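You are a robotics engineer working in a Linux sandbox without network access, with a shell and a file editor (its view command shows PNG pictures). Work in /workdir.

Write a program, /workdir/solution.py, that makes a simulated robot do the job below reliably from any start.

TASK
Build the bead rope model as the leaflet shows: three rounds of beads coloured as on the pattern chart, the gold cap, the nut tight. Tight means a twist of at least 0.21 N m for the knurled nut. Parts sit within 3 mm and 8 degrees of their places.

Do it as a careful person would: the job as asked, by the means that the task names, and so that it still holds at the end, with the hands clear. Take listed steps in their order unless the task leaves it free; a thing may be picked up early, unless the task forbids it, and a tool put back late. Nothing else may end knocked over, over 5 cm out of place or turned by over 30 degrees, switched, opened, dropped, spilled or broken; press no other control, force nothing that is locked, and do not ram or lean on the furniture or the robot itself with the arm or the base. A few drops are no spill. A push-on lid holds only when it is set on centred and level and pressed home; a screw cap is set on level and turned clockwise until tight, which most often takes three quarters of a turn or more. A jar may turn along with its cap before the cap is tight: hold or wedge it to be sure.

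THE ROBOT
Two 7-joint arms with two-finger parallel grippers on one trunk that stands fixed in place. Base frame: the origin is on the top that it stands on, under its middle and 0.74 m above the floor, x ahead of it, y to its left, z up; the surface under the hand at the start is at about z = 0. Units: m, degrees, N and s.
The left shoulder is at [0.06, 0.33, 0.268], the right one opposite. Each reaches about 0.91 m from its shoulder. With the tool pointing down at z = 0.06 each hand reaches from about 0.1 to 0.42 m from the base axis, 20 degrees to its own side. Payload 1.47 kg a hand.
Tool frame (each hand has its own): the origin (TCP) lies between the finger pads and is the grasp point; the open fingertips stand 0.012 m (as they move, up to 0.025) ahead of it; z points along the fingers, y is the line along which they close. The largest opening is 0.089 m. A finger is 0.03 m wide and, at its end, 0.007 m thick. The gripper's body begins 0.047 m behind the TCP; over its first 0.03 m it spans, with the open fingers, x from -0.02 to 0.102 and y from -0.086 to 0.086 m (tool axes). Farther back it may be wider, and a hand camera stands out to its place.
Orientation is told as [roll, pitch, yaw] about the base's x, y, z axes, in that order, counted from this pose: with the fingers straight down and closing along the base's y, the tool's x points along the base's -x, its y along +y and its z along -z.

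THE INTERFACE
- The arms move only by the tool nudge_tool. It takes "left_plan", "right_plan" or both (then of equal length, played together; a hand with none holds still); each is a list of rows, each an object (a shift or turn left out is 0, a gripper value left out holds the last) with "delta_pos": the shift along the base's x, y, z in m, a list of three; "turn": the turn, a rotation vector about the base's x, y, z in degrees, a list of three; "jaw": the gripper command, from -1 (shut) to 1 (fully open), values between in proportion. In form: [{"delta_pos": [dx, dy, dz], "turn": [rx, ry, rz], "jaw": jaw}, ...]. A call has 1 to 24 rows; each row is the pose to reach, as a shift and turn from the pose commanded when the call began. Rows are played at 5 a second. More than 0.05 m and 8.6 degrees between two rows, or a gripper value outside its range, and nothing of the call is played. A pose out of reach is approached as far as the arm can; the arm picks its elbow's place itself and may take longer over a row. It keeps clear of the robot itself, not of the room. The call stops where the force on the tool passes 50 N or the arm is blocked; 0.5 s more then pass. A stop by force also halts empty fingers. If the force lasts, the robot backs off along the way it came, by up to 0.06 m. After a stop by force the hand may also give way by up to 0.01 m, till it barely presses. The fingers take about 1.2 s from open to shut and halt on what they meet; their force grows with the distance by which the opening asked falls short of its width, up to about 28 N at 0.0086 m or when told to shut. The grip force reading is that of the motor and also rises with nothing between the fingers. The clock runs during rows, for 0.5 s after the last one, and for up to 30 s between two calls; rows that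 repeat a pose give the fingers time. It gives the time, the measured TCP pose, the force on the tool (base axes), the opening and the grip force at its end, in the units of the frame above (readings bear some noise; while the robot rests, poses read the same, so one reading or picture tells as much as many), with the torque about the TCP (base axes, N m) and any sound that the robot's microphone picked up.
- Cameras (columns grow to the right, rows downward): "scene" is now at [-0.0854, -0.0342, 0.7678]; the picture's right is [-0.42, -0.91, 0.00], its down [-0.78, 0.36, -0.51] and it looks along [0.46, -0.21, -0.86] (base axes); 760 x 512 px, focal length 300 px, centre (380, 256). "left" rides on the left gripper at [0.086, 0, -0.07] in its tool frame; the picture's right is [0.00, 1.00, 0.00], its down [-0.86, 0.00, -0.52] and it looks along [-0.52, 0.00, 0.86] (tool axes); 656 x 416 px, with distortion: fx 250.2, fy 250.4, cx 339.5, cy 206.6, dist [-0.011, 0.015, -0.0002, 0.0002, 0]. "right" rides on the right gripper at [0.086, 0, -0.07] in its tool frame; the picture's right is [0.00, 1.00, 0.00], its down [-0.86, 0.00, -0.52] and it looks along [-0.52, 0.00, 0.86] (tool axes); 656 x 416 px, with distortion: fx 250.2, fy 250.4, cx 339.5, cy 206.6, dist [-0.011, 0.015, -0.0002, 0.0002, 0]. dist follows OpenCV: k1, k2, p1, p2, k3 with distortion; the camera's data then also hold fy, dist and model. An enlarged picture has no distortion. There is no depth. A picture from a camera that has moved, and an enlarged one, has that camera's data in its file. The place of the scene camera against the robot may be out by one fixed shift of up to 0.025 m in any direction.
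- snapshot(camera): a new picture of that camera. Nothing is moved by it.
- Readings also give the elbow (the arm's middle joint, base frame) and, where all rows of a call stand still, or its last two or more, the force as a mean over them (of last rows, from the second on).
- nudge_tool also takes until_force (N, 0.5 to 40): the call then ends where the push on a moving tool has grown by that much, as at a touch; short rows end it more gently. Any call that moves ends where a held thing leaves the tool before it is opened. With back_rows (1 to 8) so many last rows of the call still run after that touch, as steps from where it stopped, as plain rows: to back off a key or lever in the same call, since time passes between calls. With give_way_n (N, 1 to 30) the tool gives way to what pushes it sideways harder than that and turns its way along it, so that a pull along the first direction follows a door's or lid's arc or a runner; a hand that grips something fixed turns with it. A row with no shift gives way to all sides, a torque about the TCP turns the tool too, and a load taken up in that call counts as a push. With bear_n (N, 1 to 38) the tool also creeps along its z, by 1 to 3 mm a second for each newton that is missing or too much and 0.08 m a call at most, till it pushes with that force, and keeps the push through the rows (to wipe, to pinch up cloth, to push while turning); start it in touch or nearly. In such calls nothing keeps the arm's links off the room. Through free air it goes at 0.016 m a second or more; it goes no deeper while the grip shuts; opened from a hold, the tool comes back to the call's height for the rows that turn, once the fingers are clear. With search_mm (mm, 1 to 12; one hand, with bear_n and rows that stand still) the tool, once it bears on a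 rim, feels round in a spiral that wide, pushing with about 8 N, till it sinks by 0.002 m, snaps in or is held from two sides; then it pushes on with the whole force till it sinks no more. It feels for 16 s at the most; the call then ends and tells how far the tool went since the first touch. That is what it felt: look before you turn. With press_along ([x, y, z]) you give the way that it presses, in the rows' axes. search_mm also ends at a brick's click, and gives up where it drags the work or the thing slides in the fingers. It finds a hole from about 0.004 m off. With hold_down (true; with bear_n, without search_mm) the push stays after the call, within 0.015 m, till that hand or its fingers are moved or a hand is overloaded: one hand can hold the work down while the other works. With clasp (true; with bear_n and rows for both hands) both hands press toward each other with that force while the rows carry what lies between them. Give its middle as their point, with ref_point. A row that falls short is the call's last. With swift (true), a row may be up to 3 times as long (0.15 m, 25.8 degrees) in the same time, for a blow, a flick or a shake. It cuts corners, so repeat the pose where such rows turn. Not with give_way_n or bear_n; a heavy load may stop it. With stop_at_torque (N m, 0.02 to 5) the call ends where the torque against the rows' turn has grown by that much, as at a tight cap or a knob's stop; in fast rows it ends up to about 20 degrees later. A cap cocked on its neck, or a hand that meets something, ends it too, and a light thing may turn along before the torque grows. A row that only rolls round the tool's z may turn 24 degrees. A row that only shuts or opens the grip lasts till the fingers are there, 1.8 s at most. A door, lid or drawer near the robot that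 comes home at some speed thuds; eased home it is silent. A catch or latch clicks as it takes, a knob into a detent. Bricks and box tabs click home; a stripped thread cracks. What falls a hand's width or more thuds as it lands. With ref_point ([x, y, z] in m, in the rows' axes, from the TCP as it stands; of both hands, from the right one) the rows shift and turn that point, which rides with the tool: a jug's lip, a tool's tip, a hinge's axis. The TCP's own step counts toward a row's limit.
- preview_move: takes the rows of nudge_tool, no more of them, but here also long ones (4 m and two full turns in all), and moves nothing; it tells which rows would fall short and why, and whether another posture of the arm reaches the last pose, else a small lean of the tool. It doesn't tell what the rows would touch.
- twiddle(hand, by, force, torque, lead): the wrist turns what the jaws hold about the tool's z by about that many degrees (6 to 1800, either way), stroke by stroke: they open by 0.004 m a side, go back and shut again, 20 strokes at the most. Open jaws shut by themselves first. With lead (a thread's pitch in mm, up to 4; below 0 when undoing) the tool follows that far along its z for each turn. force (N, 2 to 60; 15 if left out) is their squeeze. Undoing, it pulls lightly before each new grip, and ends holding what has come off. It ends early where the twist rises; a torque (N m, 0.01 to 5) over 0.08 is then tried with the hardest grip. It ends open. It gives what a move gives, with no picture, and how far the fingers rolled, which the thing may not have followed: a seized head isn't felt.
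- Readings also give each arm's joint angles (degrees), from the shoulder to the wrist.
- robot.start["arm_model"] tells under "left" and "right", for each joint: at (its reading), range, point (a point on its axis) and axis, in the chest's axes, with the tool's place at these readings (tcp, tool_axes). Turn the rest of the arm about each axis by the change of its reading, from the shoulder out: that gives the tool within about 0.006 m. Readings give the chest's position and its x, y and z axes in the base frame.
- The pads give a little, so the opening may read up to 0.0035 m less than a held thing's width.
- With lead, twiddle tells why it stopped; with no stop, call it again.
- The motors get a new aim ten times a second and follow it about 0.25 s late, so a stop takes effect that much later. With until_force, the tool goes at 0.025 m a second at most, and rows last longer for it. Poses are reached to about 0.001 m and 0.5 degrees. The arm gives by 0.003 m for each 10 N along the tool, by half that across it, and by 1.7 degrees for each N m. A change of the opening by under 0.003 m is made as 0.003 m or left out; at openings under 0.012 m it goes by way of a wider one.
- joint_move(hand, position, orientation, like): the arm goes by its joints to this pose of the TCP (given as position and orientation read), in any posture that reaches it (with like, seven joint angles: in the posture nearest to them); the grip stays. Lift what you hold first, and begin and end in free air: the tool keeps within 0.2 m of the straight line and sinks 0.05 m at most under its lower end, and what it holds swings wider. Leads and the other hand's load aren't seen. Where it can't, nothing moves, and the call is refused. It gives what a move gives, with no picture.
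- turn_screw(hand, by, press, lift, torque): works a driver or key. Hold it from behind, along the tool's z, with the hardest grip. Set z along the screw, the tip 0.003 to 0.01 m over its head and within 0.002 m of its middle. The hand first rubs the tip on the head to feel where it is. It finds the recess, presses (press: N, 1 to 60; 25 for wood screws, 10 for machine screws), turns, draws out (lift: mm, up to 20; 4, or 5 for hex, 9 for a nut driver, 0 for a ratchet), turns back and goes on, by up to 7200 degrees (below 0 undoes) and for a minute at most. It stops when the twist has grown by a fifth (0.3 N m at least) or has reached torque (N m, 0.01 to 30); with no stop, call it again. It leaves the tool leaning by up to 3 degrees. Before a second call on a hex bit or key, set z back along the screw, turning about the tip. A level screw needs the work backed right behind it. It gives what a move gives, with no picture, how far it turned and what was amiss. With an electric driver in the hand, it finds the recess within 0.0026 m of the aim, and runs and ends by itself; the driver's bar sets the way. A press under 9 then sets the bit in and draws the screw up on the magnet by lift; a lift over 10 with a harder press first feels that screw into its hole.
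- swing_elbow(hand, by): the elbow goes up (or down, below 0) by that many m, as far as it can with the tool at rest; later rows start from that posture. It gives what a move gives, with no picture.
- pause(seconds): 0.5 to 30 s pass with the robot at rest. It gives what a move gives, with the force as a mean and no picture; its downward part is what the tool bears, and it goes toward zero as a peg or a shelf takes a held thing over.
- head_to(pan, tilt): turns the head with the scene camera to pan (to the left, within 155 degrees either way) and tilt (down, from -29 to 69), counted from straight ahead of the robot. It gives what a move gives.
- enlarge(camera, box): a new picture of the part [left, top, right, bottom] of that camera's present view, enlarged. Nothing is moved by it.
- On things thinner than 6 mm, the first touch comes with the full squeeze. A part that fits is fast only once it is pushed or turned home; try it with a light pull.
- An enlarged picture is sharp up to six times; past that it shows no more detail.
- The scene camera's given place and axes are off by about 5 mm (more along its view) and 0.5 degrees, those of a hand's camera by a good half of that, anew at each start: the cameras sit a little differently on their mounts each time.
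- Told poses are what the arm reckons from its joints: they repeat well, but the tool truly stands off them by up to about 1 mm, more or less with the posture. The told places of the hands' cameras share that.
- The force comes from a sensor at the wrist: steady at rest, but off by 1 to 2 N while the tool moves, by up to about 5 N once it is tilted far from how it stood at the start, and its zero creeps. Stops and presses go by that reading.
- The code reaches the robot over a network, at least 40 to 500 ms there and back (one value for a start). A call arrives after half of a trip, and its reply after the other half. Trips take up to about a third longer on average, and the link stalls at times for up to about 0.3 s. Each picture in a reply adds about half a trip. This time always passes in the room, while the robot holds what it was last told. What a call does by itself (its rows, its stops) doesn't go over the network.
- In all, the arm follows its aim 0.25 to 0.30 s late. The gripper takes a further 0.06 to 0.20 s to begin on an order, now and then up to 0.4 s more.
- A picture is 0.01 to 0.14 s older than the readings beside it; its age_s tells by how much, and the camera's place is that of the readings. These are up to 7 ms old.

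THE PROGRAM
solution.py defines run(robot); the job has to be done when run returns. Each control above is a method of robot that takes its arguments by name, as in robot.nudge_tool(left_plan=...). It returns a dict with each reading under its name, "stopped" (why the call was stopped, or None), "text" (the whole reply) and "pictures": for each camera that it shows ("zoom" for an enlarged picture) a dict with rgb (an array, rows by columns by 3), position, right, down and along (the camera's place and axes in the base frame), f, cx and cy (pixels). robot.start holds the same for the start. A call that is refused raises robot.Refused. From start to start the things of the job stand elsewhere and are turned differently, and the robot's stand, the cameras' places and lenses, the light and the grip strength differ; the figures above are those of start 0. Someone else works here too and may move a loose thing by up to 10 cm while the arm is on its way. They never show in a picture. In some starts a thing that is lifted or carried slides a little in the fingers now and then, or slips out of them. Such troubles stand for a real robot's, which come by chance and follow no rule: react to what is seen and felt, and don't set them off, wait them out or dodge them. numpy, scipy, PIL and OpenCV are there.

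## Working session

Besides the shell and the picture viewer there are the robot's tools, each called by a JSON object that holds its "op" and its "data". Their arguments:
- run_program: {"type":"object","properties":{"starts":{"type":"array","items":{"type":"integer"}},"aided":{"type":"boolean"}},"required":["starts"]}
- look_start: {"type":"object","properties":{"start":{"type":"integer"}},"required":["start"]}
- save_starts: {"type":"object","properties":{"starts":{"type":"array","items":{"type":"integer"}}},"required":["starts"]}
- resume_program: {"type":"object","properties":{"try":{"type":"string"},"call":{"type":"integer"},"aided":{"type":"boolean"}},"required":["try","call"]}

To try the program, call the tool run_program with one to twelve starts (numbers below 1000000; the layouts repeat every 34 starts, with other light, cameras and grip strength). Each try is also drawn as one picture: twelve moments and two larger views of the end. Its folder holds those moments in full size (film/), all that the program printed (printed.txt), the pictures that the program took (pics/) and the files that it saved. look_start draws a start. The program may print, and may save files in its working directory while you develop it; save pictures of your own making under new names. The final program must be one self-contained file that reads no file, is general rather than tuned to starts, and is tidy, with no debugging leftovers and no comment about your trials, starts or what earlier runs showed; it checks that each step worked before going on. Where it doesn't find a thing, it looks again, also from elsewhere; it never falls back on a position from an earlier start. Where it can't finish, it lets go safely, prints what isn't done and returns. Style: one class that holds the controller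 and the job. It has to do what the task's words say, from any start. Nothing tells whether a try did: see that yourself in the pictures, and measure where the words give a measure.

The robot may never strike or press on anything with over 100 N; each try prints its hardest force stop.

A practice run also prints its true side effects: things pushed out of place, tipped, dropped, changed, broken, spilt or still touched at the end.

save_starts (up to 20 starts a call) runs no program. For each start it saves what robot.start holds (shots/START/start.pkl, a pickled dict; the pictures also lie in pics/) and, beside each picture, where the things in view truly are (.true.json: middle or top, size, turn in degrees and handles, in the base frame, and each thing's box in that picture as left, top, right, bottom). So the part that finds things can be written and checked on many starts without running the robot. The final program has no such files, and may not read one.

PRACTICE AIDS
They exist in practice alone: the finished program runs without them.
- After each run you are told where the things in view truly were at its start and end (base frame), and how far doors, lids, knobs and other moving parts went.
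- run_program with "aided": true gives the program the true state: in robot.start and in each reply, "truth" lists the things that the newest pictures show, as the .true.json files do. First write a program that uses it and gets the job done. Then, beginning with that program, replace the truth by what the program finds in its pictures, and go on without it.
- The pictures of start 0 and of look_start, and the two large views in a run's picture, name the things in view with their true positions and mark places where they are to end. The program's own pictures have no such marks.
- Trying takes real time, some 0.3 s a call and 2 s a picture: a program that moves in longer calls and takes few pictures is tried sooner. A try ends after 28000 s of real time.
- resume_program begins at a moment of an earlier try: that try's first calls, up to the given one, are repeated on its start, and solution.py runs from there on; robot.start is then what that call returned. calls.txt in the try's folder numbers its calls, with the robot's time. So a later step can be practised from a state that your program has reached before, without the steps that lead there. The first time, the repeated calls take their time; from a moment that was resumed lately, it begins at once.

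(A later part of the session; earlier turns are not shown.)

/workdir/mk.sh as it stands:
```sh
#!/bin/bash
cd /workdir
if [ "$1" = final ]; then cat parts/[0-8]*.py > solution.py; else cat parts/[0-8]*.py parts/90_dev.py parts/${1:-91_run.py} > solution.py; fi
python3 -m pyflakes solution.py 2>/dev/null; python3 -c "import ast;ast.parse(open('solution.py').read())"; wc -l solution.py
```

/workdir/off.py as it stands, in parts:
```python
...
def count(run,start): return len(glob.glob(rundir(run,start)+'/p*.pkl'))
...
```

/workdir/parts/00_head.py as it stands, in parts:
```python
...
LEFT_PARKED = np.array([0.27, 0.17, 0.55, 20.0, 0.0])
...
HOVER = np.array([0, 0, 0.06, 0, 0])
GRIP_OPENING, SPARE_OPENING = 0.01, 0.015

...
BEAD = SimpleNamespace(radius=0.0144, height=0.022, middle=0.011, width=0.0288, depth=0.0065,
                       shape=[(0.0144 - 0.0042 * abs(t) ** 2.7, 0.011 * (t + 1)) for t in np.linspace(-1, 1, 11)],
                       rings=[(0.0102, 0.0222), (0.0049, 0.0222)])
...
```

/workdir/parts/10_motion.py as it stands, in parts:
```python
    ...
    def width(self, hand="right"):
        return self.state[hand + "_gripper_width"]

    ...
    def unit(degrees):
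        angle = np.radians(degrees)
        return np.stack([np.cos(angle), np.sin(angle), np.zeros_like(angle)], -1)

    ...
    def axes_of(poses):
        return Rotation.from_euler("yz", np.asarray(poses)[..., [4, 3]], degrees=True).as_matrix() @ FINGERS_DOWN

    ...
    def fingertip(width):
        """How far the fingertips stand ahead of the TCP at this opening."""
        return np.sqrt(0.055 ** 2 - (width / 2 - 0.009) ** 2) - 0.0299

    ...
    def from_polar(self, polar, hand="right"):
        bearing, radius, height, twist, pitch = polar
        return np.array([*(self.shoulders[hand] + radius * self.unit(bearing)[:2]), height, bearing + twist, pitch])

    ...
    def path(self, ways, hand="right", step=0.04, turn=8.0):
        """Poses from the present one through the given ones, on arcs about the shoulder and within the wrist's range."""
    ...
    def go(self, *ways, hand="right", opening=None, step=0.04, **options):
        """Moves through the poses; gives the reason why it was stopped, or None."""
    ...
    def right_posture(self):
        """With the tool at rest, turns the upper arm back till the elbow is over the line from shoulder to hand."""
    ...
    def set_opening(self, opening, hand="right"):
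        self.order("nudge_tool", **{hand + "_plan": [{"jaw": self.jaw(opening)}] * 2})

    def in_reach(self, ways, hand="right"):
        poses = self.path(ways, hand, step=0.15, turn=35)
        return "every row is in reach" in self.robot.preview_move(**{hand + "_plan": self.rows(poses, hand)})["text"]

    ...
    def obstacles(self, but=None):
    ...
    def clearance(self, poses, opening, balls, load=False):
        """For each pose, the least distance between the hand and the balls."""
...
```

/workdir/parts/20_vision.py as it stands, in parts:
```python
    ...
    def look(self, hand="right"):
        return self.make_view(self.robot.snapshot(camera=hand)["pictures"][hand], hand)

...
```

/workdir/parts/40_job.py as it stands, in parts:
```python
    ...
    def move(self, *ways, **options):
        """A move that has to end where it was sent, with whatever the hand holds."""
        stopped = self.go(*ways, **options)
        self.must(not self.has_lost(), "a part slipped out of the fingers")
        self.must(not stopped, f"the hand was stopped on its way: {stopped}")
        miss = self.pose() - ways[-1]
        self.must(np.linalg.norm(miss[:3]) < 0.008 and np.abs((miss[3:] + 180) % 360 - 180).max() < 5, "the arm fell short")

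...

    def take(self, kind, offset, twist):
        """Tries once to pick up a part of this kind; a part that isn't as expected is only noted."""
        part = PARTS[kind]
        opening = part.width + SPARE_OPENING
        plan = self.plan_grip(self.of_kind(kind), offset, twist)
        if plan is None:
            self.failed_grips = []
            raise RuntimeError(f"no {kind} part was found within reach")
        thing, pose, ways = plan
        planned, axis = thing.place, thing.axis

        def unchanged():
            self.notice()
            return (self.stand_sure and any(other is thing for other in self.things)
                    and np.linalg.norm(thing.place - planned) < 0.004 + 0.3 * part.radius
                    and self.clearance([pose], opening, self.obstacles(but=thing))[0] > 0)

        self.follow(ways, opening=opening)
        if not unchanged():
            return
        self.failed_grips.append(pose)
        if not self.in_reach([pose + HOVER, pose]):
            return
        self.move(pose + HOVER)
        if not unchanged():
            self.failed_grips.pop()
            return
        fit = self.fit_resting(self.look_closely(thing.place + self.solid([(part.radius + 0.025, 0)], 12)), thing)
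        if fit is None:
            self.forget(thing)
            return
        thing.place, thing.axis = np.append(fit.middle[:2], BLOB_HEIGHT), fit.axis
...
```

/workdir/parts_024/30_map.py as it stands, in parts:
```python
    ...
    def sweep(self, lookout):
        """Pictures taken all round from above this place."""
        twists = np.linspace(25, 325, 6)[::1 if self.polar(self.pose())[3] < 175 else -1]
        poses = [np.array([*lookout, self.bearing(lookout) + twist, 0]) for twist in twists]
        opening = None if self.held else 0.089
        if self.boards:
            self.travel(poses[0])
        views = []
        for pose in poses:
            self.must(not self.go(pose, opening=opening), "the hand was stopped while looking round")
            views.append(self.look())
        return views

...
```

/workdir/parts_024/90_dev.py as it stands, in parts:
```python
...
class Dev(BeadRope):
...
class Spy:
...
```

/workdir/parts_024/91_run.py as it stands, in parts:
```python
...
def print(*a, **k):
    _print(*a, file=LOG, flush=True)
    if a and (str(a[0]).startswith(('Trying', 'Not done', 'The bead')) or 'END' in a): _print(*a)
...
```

```bash
cd /workdir; cat > parts/94_exp.py <<'E'
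def run(robot):
    spy = Spy(robot); j = spy.job = Dev(spy)
    j.go(LEFT_PARKED, hand='left')
    def grip(r, p, tw=180, b=0):
        pose = np.array([0, 0, 0, tw + b, p], float)
        pose[:3] = np.array([0.06, -0.33, 0.011]) + r * j.unit(b) - j.axes_of(pose) @ [-0.005 * np.sign(p), 0, j.fingertip(BEAD.width) - 0.005]
        return pose
    j.go(j.from_polar([0, 0.3, 0.24, 180, 0]), opening=0.044); j.right_posture()
    for b in (90, 45, 0):
      j.go(j.from_polar([b, 0.27, 0.19, 180, -20])); j.right_posture()
      for op in (0.044, 0.06, 0.075, 0.089):
        j.set_opening(op); line = ''
        for p in (-20, -25, -30, -35):
            line += ' | %d ' % p
            for r in (0.08, 0.085, 0.09, 0.095, 0.1, 0.105, 0.11):
                pose = grip(r, p, 180, b)
                line += '+' if j.in_reach([pose + HOVER, pose]) else '-'
        print('Trying', b, op, line)
    pose = grip(0.0985, -30)
    print('Trying', j.go(pose + HOVER), j.pose()); j.look()
    print('Trying', j.go(pose, step=0.004, until_force=6), j.pose(), pose); j.look()
    j.set_opening(0.01); print('Trying', j.width(), j.pose(), j.state['text'][:300]); j.look()
    print('Trying', j.go(pose + HOVER), j.pose(), j.width(), j.state['text'][:300]); j.look()
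    print('Trying', j.go(j.from_polar([0, 0.27, 0.19, 180, -20])), j.pose(), j.width(), j.state['text'][:300]); j.look()
E
./mk.sh 94_exp.py
```

```text
1617 solution.py
```

{"op": "run_program", "data": {"starts": [17], "aided": true}}

```text
start 17: the program ran to its end; ended at 205 s after 369 calls; force stops 0; side effects: rm bead10 is still touched; picture: runs/028_start17/film.png
truly, at the start (base frame, m): pin stand middle [0.517, -0.187, 0.068], turned 55.0 degrees; pink model bead middle [0.39, -0.258, 0.011], turned 65.0 degrees; yellow model bead middle [0.593, -0.437, 0.011], turned -55.0 degrees; teal model bead middle [0.735, -0.539, 0.011], turned -36.0 degrees; pink model bead middle [0.235, -0.292, 0.011], turned -5.0 degrees; yellow model bead middle [0.434, -0.091, 0.011], turned 164.0 degrees; teal model bead middle [0.638, -0.358, 0.011], turned 81.0 degrees; teal model bead middle [0.517, -0.581, 0.011], turned -133.0 degrees; pink model bead middle [0.402, -0.374, 0.011], turned 91.0 degrees; yellow model bead middle [0.139, -0.004, 0.011], turned 104.0 degrees; teal model bead middle [0.158, -0.33, 0.011], turned 30.0 degrees; pink model bead middle [0.168, -0.184, 0.011], turned 142.0 degrees; yellow model bead middle [0.462, -0.404, 0.011], turned -79.0 degrees; yellow model bead middle [0.629, -0.495, 0.011], turned 121.0 degrees; teal model bead middle [0.205, -0.141, 0.011], turned -69.0 degrees; pink model bead middle [0.311, -0.156, 0.011], turned 2.0 degrees
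truly, at the end (base frame, m): pin stand middle [0.517, -0.187, 0.068], turned 55.0 degrees; pink model bead middle [0.39, -0.258, 0.011], turned 65.0 degrees; yellow model bead middle [0.593, -0.437, 0.011], turned -55.0 degrees; teal model bead middle [0.735, -0.539, 0.011], turned -36.0 degrees; pink model bead middle [0.235, -0.292, 0.011], turned -5.0 degrees; yellow model bead middle [0.434, -0.091, 0.011], turned 164.0 degrees; teal model bead middle [0.638, -0.358, 0.011], turned 81.0 degrees; teal model bead middle [0.517, -0.581, 0.011], turned -133.0 degrees; pink model bead middle [0.402, -0.374, 0.011], turned 91.0 degrees; yellow model bead middle [0.139, -0.004, 0.011], turned 104.0 degrees; teal model bead middle [0.327, -0.33, 0.169], turned 23.0 degrees; pink model bead middle [0.168, -0.184, 0.011], turned 142.0 degrees; yellow model bead middle [0.462, -0.404, 0.011], turned -79.0 degrees; yellow model bead middle [0.629, -0.495, 0.011], turned 121.0 degrees; teal model bead middle [0.205, -0.141, 0.011], turned -69.0 degrees; pink model bead middle [0.311, -0.156, 0.011], turned 2.0 degrees
Trying 90 0.044  | -20 --+++++ | -25 --+++++ | -30 --+++++ | -35 --+++++
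Trying 90 0.06  | -20 --+++++ | -25 --+++++ | -30 --+++++ | -35 --+++++
Trying 90 0.075  | -20 --+++++ | -25 -++++++ | -30 -++++++ | -35 -++++++
Trying 90 0.089  | -20 --+++++ | -25 -++++++ | -30 -++++++ | -35 +++++++
Trying 45 0.044  | -20 ----+++ | -25 ----+++ | -30 ----+++ | -35 ----+++
Trying 45 0.06  | -20 ----+++ | -25 ---++++ | -30 ---++++ | -35 ---++++
Trying 45 0.075  | -20 ---++++ | -25 ---++++ | -30 --+++++ | -35 --+++++
Trying 45 0.089  | -20 --+++++ | -25 --+++++ | -30 -++++++ | -35 -++++++
Trying 0 0.044  | -20 -----++ | -25 ----+++ | -30 ----+++ | -35 ----+++
Trying 0 0.06  | -20 ----+++ | -25 ----+++ | -30 ---++++ | -35 ---++++
Trying 0 0.075  | -20 ---++++ | -25 --+++++ | -30 --+++++ | -35 --+++++
Trying 0 0.089  | -20 ---++++ | -25 -++++++ | -30 -++++++ | -35 +++++++
Trying None [  0.1633  -0.3303   0.091  179.9    -30.    ]
Trying None [  0.1643  -0.33     0.0311 179.9    -30.    ] [  0.1641  -0.33     0.0307 180.     -30.    ]
Trying 0.0267 [  0.1643  -0.3301   0.0311 179.9    -30.    ] time_s: 199.8
left_position: [0.2699, 0.1695, 0.5499]
left_orientation: [0.0, 0.0, 19.9]
left_wrist_force: [-0.5, 0.5, 0.2]
left_mean force: [-0.53, 0.33, 0.16]
left_ft_torque: [-0.06, -0.08, -0.01]
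left_gripper_width: 0.0888
left_finger_force: 0.1
left_joint angles: [40.8, -23.6, -1.9, 83.5, -0.9, 
 201.7 REPLY nudge_tool None None | right_position: [0.1645, -0.3301, 0.0402] / right_wrist_force: [0.1, -0.4, 0.0] / right_gripper_width: 0.0267 / right hand out of reach, approached as far as the arm can: row 1 (row 1: the arm would meet the robot's body; short by 0.02 m and 0.0 degrees)
Trying None [  0.1645  -0.3301   0.0402 179.9    -30.    ] 0.0267 time_s: 201.7
left_position: [0.2699, 0.1695, 0.5499]
left_orientation: [0.0, 0.0, 19.9]
left_wrist_force: [-0.5, 0.3, 0.1]
left_ft_torque: [-0.03, -0.08, -0.01]
left_gripper_width: 0.0888
left_finger_force: 0.1
left_joint angles: [40.8, -23.6, -1.9, 83.4, -0.9, 120.1, -121.5]
left_elbow: [0.009, 0.
Trying None [  0.3301  -0.3297   0.1908 180.     -20.2   ] 0.0267 time_s: 204.5
left_position: [0.2698, 0.1695, 0.5499]
left_orientation: [0.0, 0.0, 19.9]
left_wrist_force: [-0.6, 0.3, 0.0]
left_ft_torque: [-0.04, -0.1, -0.01]
left_gripper_width: 0.0888
left_finger_force: 0.0
left_joint angles: [40.8, -23.6, -1.9, 83.5, -0.9, 120.1, -121.5]
left_elbow: [0.009, 0.3
```

```bash
cd /workdir; cat > ed.py <<'E'
def sub(f,a,b,n=1):
    s=open(f).read(); assert s.count(a)>=1,(f,a); 
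    assert n is None or s.count(a)==n,(f,a,s.count(a))
    open(f,'w').write(s.replace(a,b))
H='parts/00_head.py'; M='parts/10_motion.py'; V='parts/20_vision.py'; F='parts/25_fit.py'; P='parts/30_map.py'; J='parts/40_job.py'
E
python3 - <<'E'
from ed import *
sub(J,'''    def take(self, kind, offset, twist):''','''    def open_to_reach(self, thing, pose):
        """Tells whether the arm reaches a grip. Opened wider, the fingers are shorter and may go nearer to the robot."""
        ways, balls = [pose + HOVER, pose], self.obstacles(but=thing)
        if self.in_reach(ways):
            return True
        for opening in (0.06, 0.075, WIDEST_OPENING):
            if self.clearance(self.path(ways, step=0.02), opening, balls).min() < 0.002:
                break
            self.set_opening(opening)
            if self.in_reach(ways):
                return True
        return False

    def take(self, kind, offset, twist):''')
sub(J,'''        if not self.in_reach([pose + HOVER, pose]):
            return
''','''        if not self.open_to_reach(thing, pose):
            return
        opening = self.width()
''')
sub(J,'''        self.failed_grips = []
        self.move(pose + HOVER)
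''','''        self.failed_grips = []
        self.move(pose - np.append(HOVER[2] * axes[:, 2], [0, 0]))
''')
sub(H,'GRIP_OPENING, SPARE_OPENING = 0.01, 0.015','GRIP_OPENING, SPARE_OPENING, WIDEST_OPENING = 0.01, 0.015, 0.089')
sub(P,'opening = None if self.held else 0.089','opening = None if self.held else WIDEST_OPENING')
E
grep -n "turn_nut\|grip_nut\|twiddle" runs/026_start18/log.txt | cut -c1-330; grep -n "turn_nut\|grip_nut" runs/026_start7/log.txt | cut -c1-200
```

```text
253:1182.8 c772 p152 turn_nut (0.02, [-0.7, 0.3, 159.7], 180.0, [-5.3, -2.4, 8.3], 0.0293, 551)
258:1207.1 c787 p154 grip_nut ([0.4, 0.1, 148.3], [0.0, 0.2, -0.2], [-0.02, 0.0, -0.03], [0.6, 1.0, 0.0], 0.0295, 570)
259:1274.5 REPLY twiddle None None | right_position: [0.4159, -0.2282, 0.1441] / right_wrist_force: [0.0, 0.0, 0.1] / right_mean force: [0.04, 0.06, -0.11] / right_gripper_width: 0.0449 / fingers rolled: 1190.0 / strokes: 7
264:1306.6 c807 p156 grip_nut ([0.2, 0.1, 149.6], [-0.2, 0.2, -0.1], [-0.03, -0.04, -0.01], [0.5, 0.7, -0.2], 0.0288, 811)
265:1368.3 REPLY twiddle the twist at the wrist rose to the torque asked for None | right_position: [0.4161, -0.228, 0.1468] / right_wrist_force: [-0.2, 0.4, -0.2] / right_mean force: [-0.2, 0.24, -0.05] / right_gripper_width: 0.0439 / fingers rolled: 876.0 / strokes: 7 / stopped: the twist at the wrist rose to the torque asked 
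270:1393.1 c825 p158 grip_nut ([-0.2, -0.0, 149.3], [0.0, 0.2, -0.4], [-0.02, 0.0, 0.0], [0.3, 0.1, 0.0], 0.0295, 939)
271:1395.1 c826 p158 turn_nut (0.1, [0.5, -1.1, 148.2], 285.2, [-2.2, -4.7, 6.7], 0.0288, 942)
272:1396.9 c827 p158 turn_nut (0.2, [-0.0, -1.2, 148.0], 260.5, [-2.0, -1.9, 8.0], 0.0288, 946)
273:1398.9 c828 p158 turn_nut (0.31, [-0.5, -0.8, 147.6], 235.6, [-1.6, -2.5, 7.9], 0.0288, 949)
274:1400.8 c829 p158 turn_nut (0.2, [-0.9, -0.4, 146.3], 210.5, [-0.3, 0.2, 6.0], 0.0295, 953)
275:1402.9 c830 p158 turn_nut (0.28, [-0.8, 0.2, 144.0], 185.4, [-0.6, -0.9, 7.1], 0.0295, 956)
280:1428.1 c846 p160 grip_nut ([0.2, 0.1, 149.9], [-0.1, 0.4, -0.1], [-0.05, -0.01, 0.0], [-1.7, -0.6, 1.1], 0.0293, 967)
281:1430.1 c847 p160 turn_nut (0.06, [0.7, -0.8, 147.5], 285.5, [-1.7, -0.7, 5.3], 0.0293, 971)
282:1432.0 c848 p160 turn_nut (0.16, [0.3, -0.4, 145.4], 260.9, [-1.9, -0.9, 7.0], 0.0295, 974)
283:1433.9 c849 p160 turn_nut (0.21, [-0.1, -0.3, 143.0], 235.8, [-1.0, 0.8, 6.4], 0.0295, 978)
288:1458.7 c866 p162 grip_nut ([-0.4, 0.5, 149.5], [-0.2, 0.2, -0.3], [-0.03, -0.02, 0.0], [-0.2, 0.7, 0.3], 0.0288, 988)
289:1460.5 c867 p162 turn_nut (0.11, [0.3, -0.5, 147.3], 285.1, [-1.0, -2.2, 5.2], 0.0295, 991)
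290:1462.4 c868 p162 turn_nut (0.17, [0.1, -0.3, 144.9], 260.2, [-1.5, -0.5, 6.9], 0.0295, 994)
291:1464.6 c869 p162 turn_nut (0.22, [0.0, 0.1, 142.8], 235.2, [-0.3, 1.2, 5.4], 0.0295, 998)
296:1485.9 c883 p164 grip_nut ([0.0, 0.0, 149.0], [-0.2, 0.4, 0.0], [-0.05, -0.02, 0.0], [-0.4, 0.8, 0.2], 0.0293, 1007)
297:1487.9 c884 p164 turn_nut (0.14, [0.6, -1.1, 147.2], 285.4, [-2.7, -2.9, 6.9], 0.0295, 1010)
298:1489.7 c885 p164 turn_nut (0.19, [-0.1, 0.1, 144.9], 260.4, [-0.8, -0.2, 5.2], 0.0295, 1013)
299:1491.6 c886 p164 turn_nut (0.24, [-0.2, -0.4, 142.6], 235.7, [-1.0, -0.7, 5.0], 0.0295, 1016)
304:1516.9 c903 p166 grip_nut ([-0.0, 0.1, 149.3], [-0.3, 0.1, -0.3], [-0.01, -0.03, 0.0], [-1.4, -1.8, 0.1], 0.0293, 1026)
305:1518.8 c904 p166 turn_nut (0.16, [0.7, -1.3, 147.1], 285.6, [-3.9, -5.5, 5.9], 0.0295, 1029)
306:1520.8 c905 p166 turn_nut (0.22, [-0.0, -0.4, 145.0], 260.7, [-0.4, -0.4, 4.3], 0.0295, 1033)
307:1522.8 c906 p166 turn_nut (0.26, [0.2, 0.7, 142.8], 235.2, [-3.1, -0.5, 5.8], 0.0295, 1036)
256: 941.3 c792 p149 turn_nut (-0.03, [-2.9, -0.7, 162.6], 179.9, [-3.7, -3.6, 7.6], 0.0299, 520)
261: 958.9 c806 p151 grip_nut ([0.0, -0.2, 149.4], [-0.6, -1.4, -0.5], [0.21, -0.07, 0.01], [0.0, -1.0, -0.3], 0.0296, 534)
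267:1047.2 c824 p153 grip_nut ([-0.3, -0.1, 148.9], [-0.8, -1.9, -0.9], [0.29, -0.11, 0.0], [-1.3, -2.4, -0.3], 0.0289, 729)
273:1128.4 c842 p155 grip_nut ([0.1, -0.4, 148.9], [-0.7, -1.5, -0.6], [0.23, -0.1, 0.0], [-0.3, -0.8, -0.5], 0.0296, 854)
274:1130.0 c843 p155 turn_nut (0.18, [0.1, -0.4, 148.8], 285.2, [-2.4, -2.9, 6.9], 0.0296, 857)
275:1131.6 c844 p155 turn_nut (0.26, [0.1, -0.4, 148.6], 260.3, [-3.8, -4.0, 9.3], 0.0296, 861)
276:1133.2 c845 p155 turn_nut (0.24, [-0.2, -0.1, 146.8], 235.3, [-0.7, -1.5, 6.3], 0.0289, 864)
277:1134.8 c846 p155 turn_nut (0.48, [-0.3, -0.2, 146.4], 210.6, [0.0, -0.9, 5.9], 0.0291, 868)
278:1136.4 c847 p155 turn_nut (0.11, [-0.1, -0.2, 144.2], 185.0, [-1.6, -1.2, 6.0], 0.0291, 871)
279:1138.0 c848 p155 turn_nut (0.19, [-0.6, 0.0, 142.6], 160.0, [-1.0, -3.0, 6.4], 0.0296, 874)
284:1156.1 c862 p157 grip_nut ([-0.2, -0.0, 149.4], [-0.8, -1.6, -0.4], [0.25, -0.11, 0.01], [-1.5, -2.6, 0.1], 0.0296, 883)
285:1157.7 c863 p157 turn_nut (0.28, [0.2, -1.1, 147.8], 285.5, [-3.3, -5.3, 6.3], 0.0296, 886)
```

```bash
cd /workdir; cat slips.py; for r in 19 20 21 26; do python3 slips.py $r; done 2>&1 | cut -c1-260; ./mk.sh
```

```text
import glob,re,sys,numpy as np,pickle
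for f in sorted(glob.glob('runs/*_start*/log.txt')):
    if int(f[5:8])<int(sys.argv[1]): continue
    L=open(f).read().split('\n'); take=None; st=None; grip=None
    for i,l in enumerate(L):
        m=re.search(r'^ *([\d.]+) .* take \(',l)
        if m: take=float(m.group(1))
        m=re.search(r"plan_grip \('(\w+)', \[([-\d.]+), ([-\d.]+)",l)
        if m: grip=m.groups()
        m=re.search(r'fit_stand \[([-\d.]+), ([-\d.]+)',l)
        if m: st=np.array([float(m.group(1)),float(m.group(2))])/1e3
        if 'held thing left' in l and take and grip and st is not None:
            p=np.array(eval(re.search(r'right_position: (\[.*?\])',l).group(1)))
            g=np.array(grip[1:],float)/1e3
            print(f[5:16],grip[0],'t %.0f dt %.1f'%(float(l.split()[0]),float(l.split()[0])-take),'z %.2f'%p[2],'from grip %.3f'%np.linalg.norm(p[:2]-g),'to stand %.3f'%np.linalg.norm(p[:2]-st), l.split('heard')[1][:20] if 'heard' in l else '')
021_start10 pink t 80 dt 2.2 z 0.19 from grip 0.003 to stand 0.151 : thud
021_start12 teal t 98 dt 2.3 z 0.19 from grip 0.038 to stand 0.137 : thud
021_start12 yellow t 486 dt 2.7 z 0.19 from grip 0.150 to stand 0.145 : thud
021_start7/ teal t 731 dt 3.0 z 0.19 from grip 0.135 to stand 0.113 : thud
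021_start7/ teal t 756 dt 1.4 z 0.19 from grip 0.001 to stand 0.180 
022_start7/ teal t 104 dt 1.9 z 0.19 from grip 0.015 to stand 0.144 : thud
024_start13 teal t 164 dt 3.9 z 0.19 from grip 0.262 to stand 0.041 : thud
024_start13 pink t 565 dt 3.4 z 0.19 from grip 0.126 to stand 0.137 : thud
024_start13 yellow t 1132 dt 3.5 z 0.19 from grip 0.198 to stand 0.078 : thud
024_start3/ pink t 1066 dt 3.7 z 0.19 from grip 0.174 to stand 0.355 : thud
024_start3/ teal t 1285 dt 3.7 z 0.19 from grip 0.125 to stand 0.153 : thud
024_start7/ yellow t 564 dt 18.4 z 0.09 from grip 0.004 to stand 0.316 
026_start10 pink t 799 dt 4.5 z 0.19 from grip 0.377 to stand 0.028 : thud
026_start11 pink t 581 dt 3.1 z 0.19 from grip 0.167 to stand 0.362 : thud
026_start13 pink t 596 dt 2.6 z 0.19 from grip 0.102 to stand 0.173 : thud
026_start13 cap t 839 dt 1.1 z 0.19 from grip 0.041 to stand 0.193 
021_start10 pink t 80 dt 2.2 z 0.19 from grip 0.003 to stand 0.151 : thud
021_start12 teal t 98 dt 2.3 z 0.19 from grip 0.038 to stand 0.137 : thud
021_start12 yellow t 486 dt 2.7 z 0.19 from grip 0.150 to stand 0.145 : thud
021_start7/ teal t 731 dt 3.0 z 0.19 from grip 0.135 to stand 0.113 : thud
021_start7/ teal t 756 dt 1.4 z 0.19 from grip 0.001 to stand 0.180 
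022_start7/ teal t 104 dt 1.9 z 0.19 from grip 0.015 to stand 0.144 : thud
024_start13 teal t 164 dt 3.9 z 0.19 from grip 0.262 to stand 0.041 : thud
024_start13 pink t 565 dt 3.4 z 0.19 from grip 0.126 to stand 0.137 : thud
024_start13 yellow t 1132 dt 3.5 z 0.19 from grip 0.198 to stand 0.078 : thud
024_start3/ pink t 1066 dt 3.7 z 0.19 from grip 0.174 to stand 0.355 : thud
024_start3/ teal t 1285 dt 3.7 z 0.19 from grip 0.125 to stand 0.153 : thud
024_start7/ yellow t 564 dt 18.4 z 0.09 from grip 0.004 to stand 0.316 
026_start10 pink t 799 dt 4.5 z 0.19 from grip 0.377 to stand 0.028 : thud
026_start11 pink t 581 dt 3.1 z 0.19 from grip 0.167 to stand 0.362 : thud
026_start13 pink t 596 dt 2.6 z 0.19 from grip 0.102 to stand 0.173 : thud
026_start13 cap t 839 dt 1.1 z 0.19 from grip 0.041 to stand 0.193 
021_start10 pink t 80 dt 2.2 z 0.19 from grip 0.003 to stand 0.151 : thud
021_start12 teal t 98 dt 2.3 z 0.19 from grip 0.038 to stand 0.137 : thud
021_start12 yellow t 486 dt 2.7 z 0.19 from grip 0.150 to stand 0.145 : thud
021_start7/ teal t 731 dt 3.0 z 0.19 from grip 0.135 to stand 0.113 : thud
021_start7/ teal t 756 dt 1.4 z 0.19 from grip 0.001 to stand 0.180 
022_start7/ teal t 104 dt 1.9 z 0.19 from grip 0.015 to stand 0.144 : thud
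024_start13 teal t 164 dt 3.9 z 0.19 from grip 0.262 to stand 0.041 : thud
024_start13 pink t 565 dt 3.4 z 0.19 from grip 0.126 to stand 0.137 : thud
024_start13 yellow t 1132 dt 3.5 z 0.19 from grip 0.198 to stand 0.078 : thud
024_start3/ pink t 1066 dt 3.7 z 0.19 from grip 0.174 to stand 0.355 : thud
024_start3/ teal t 1285 dt 3.7 z 0.19 from grip 0.125 to stand 0.153 : thud
024_start7/ yellow t 564 dt 18.4 z 0.09 from grip 0.004 to stand 0.316 
026_start10 pink t 799 dt 4.5 z 0.19 from grip 0.377 to stand 0.028 : thud
026_start11 pink t 581 dt 3.1 z 0.19 from grip 0.167 to stand 0.362 : thud
026_start13 pink t 596 dt 2.6 z 0.19 from grip 0.102 to stand 0.173 : thud
026_start13 cap t 839 dt 1.1 z 0.19 from grip 0.041 to stand 0.193 
026_start10 pink t 799 dt 4.5 z 0.19 from grip 0.377 to stand 0.028 : thud
026_start11 pink t 581 dt 3.1 z 0.19 from grip 0.167 to stand 0.362 : thud
026_start13 pink t 596 dt 2.6 z 0.19 from grip 0.102 to stand 0.173 : thud
026_start13 cap t 839 dt 1.1 z 0.19 from grip 0.041 to stand 0.193 
1644 solution.py
```

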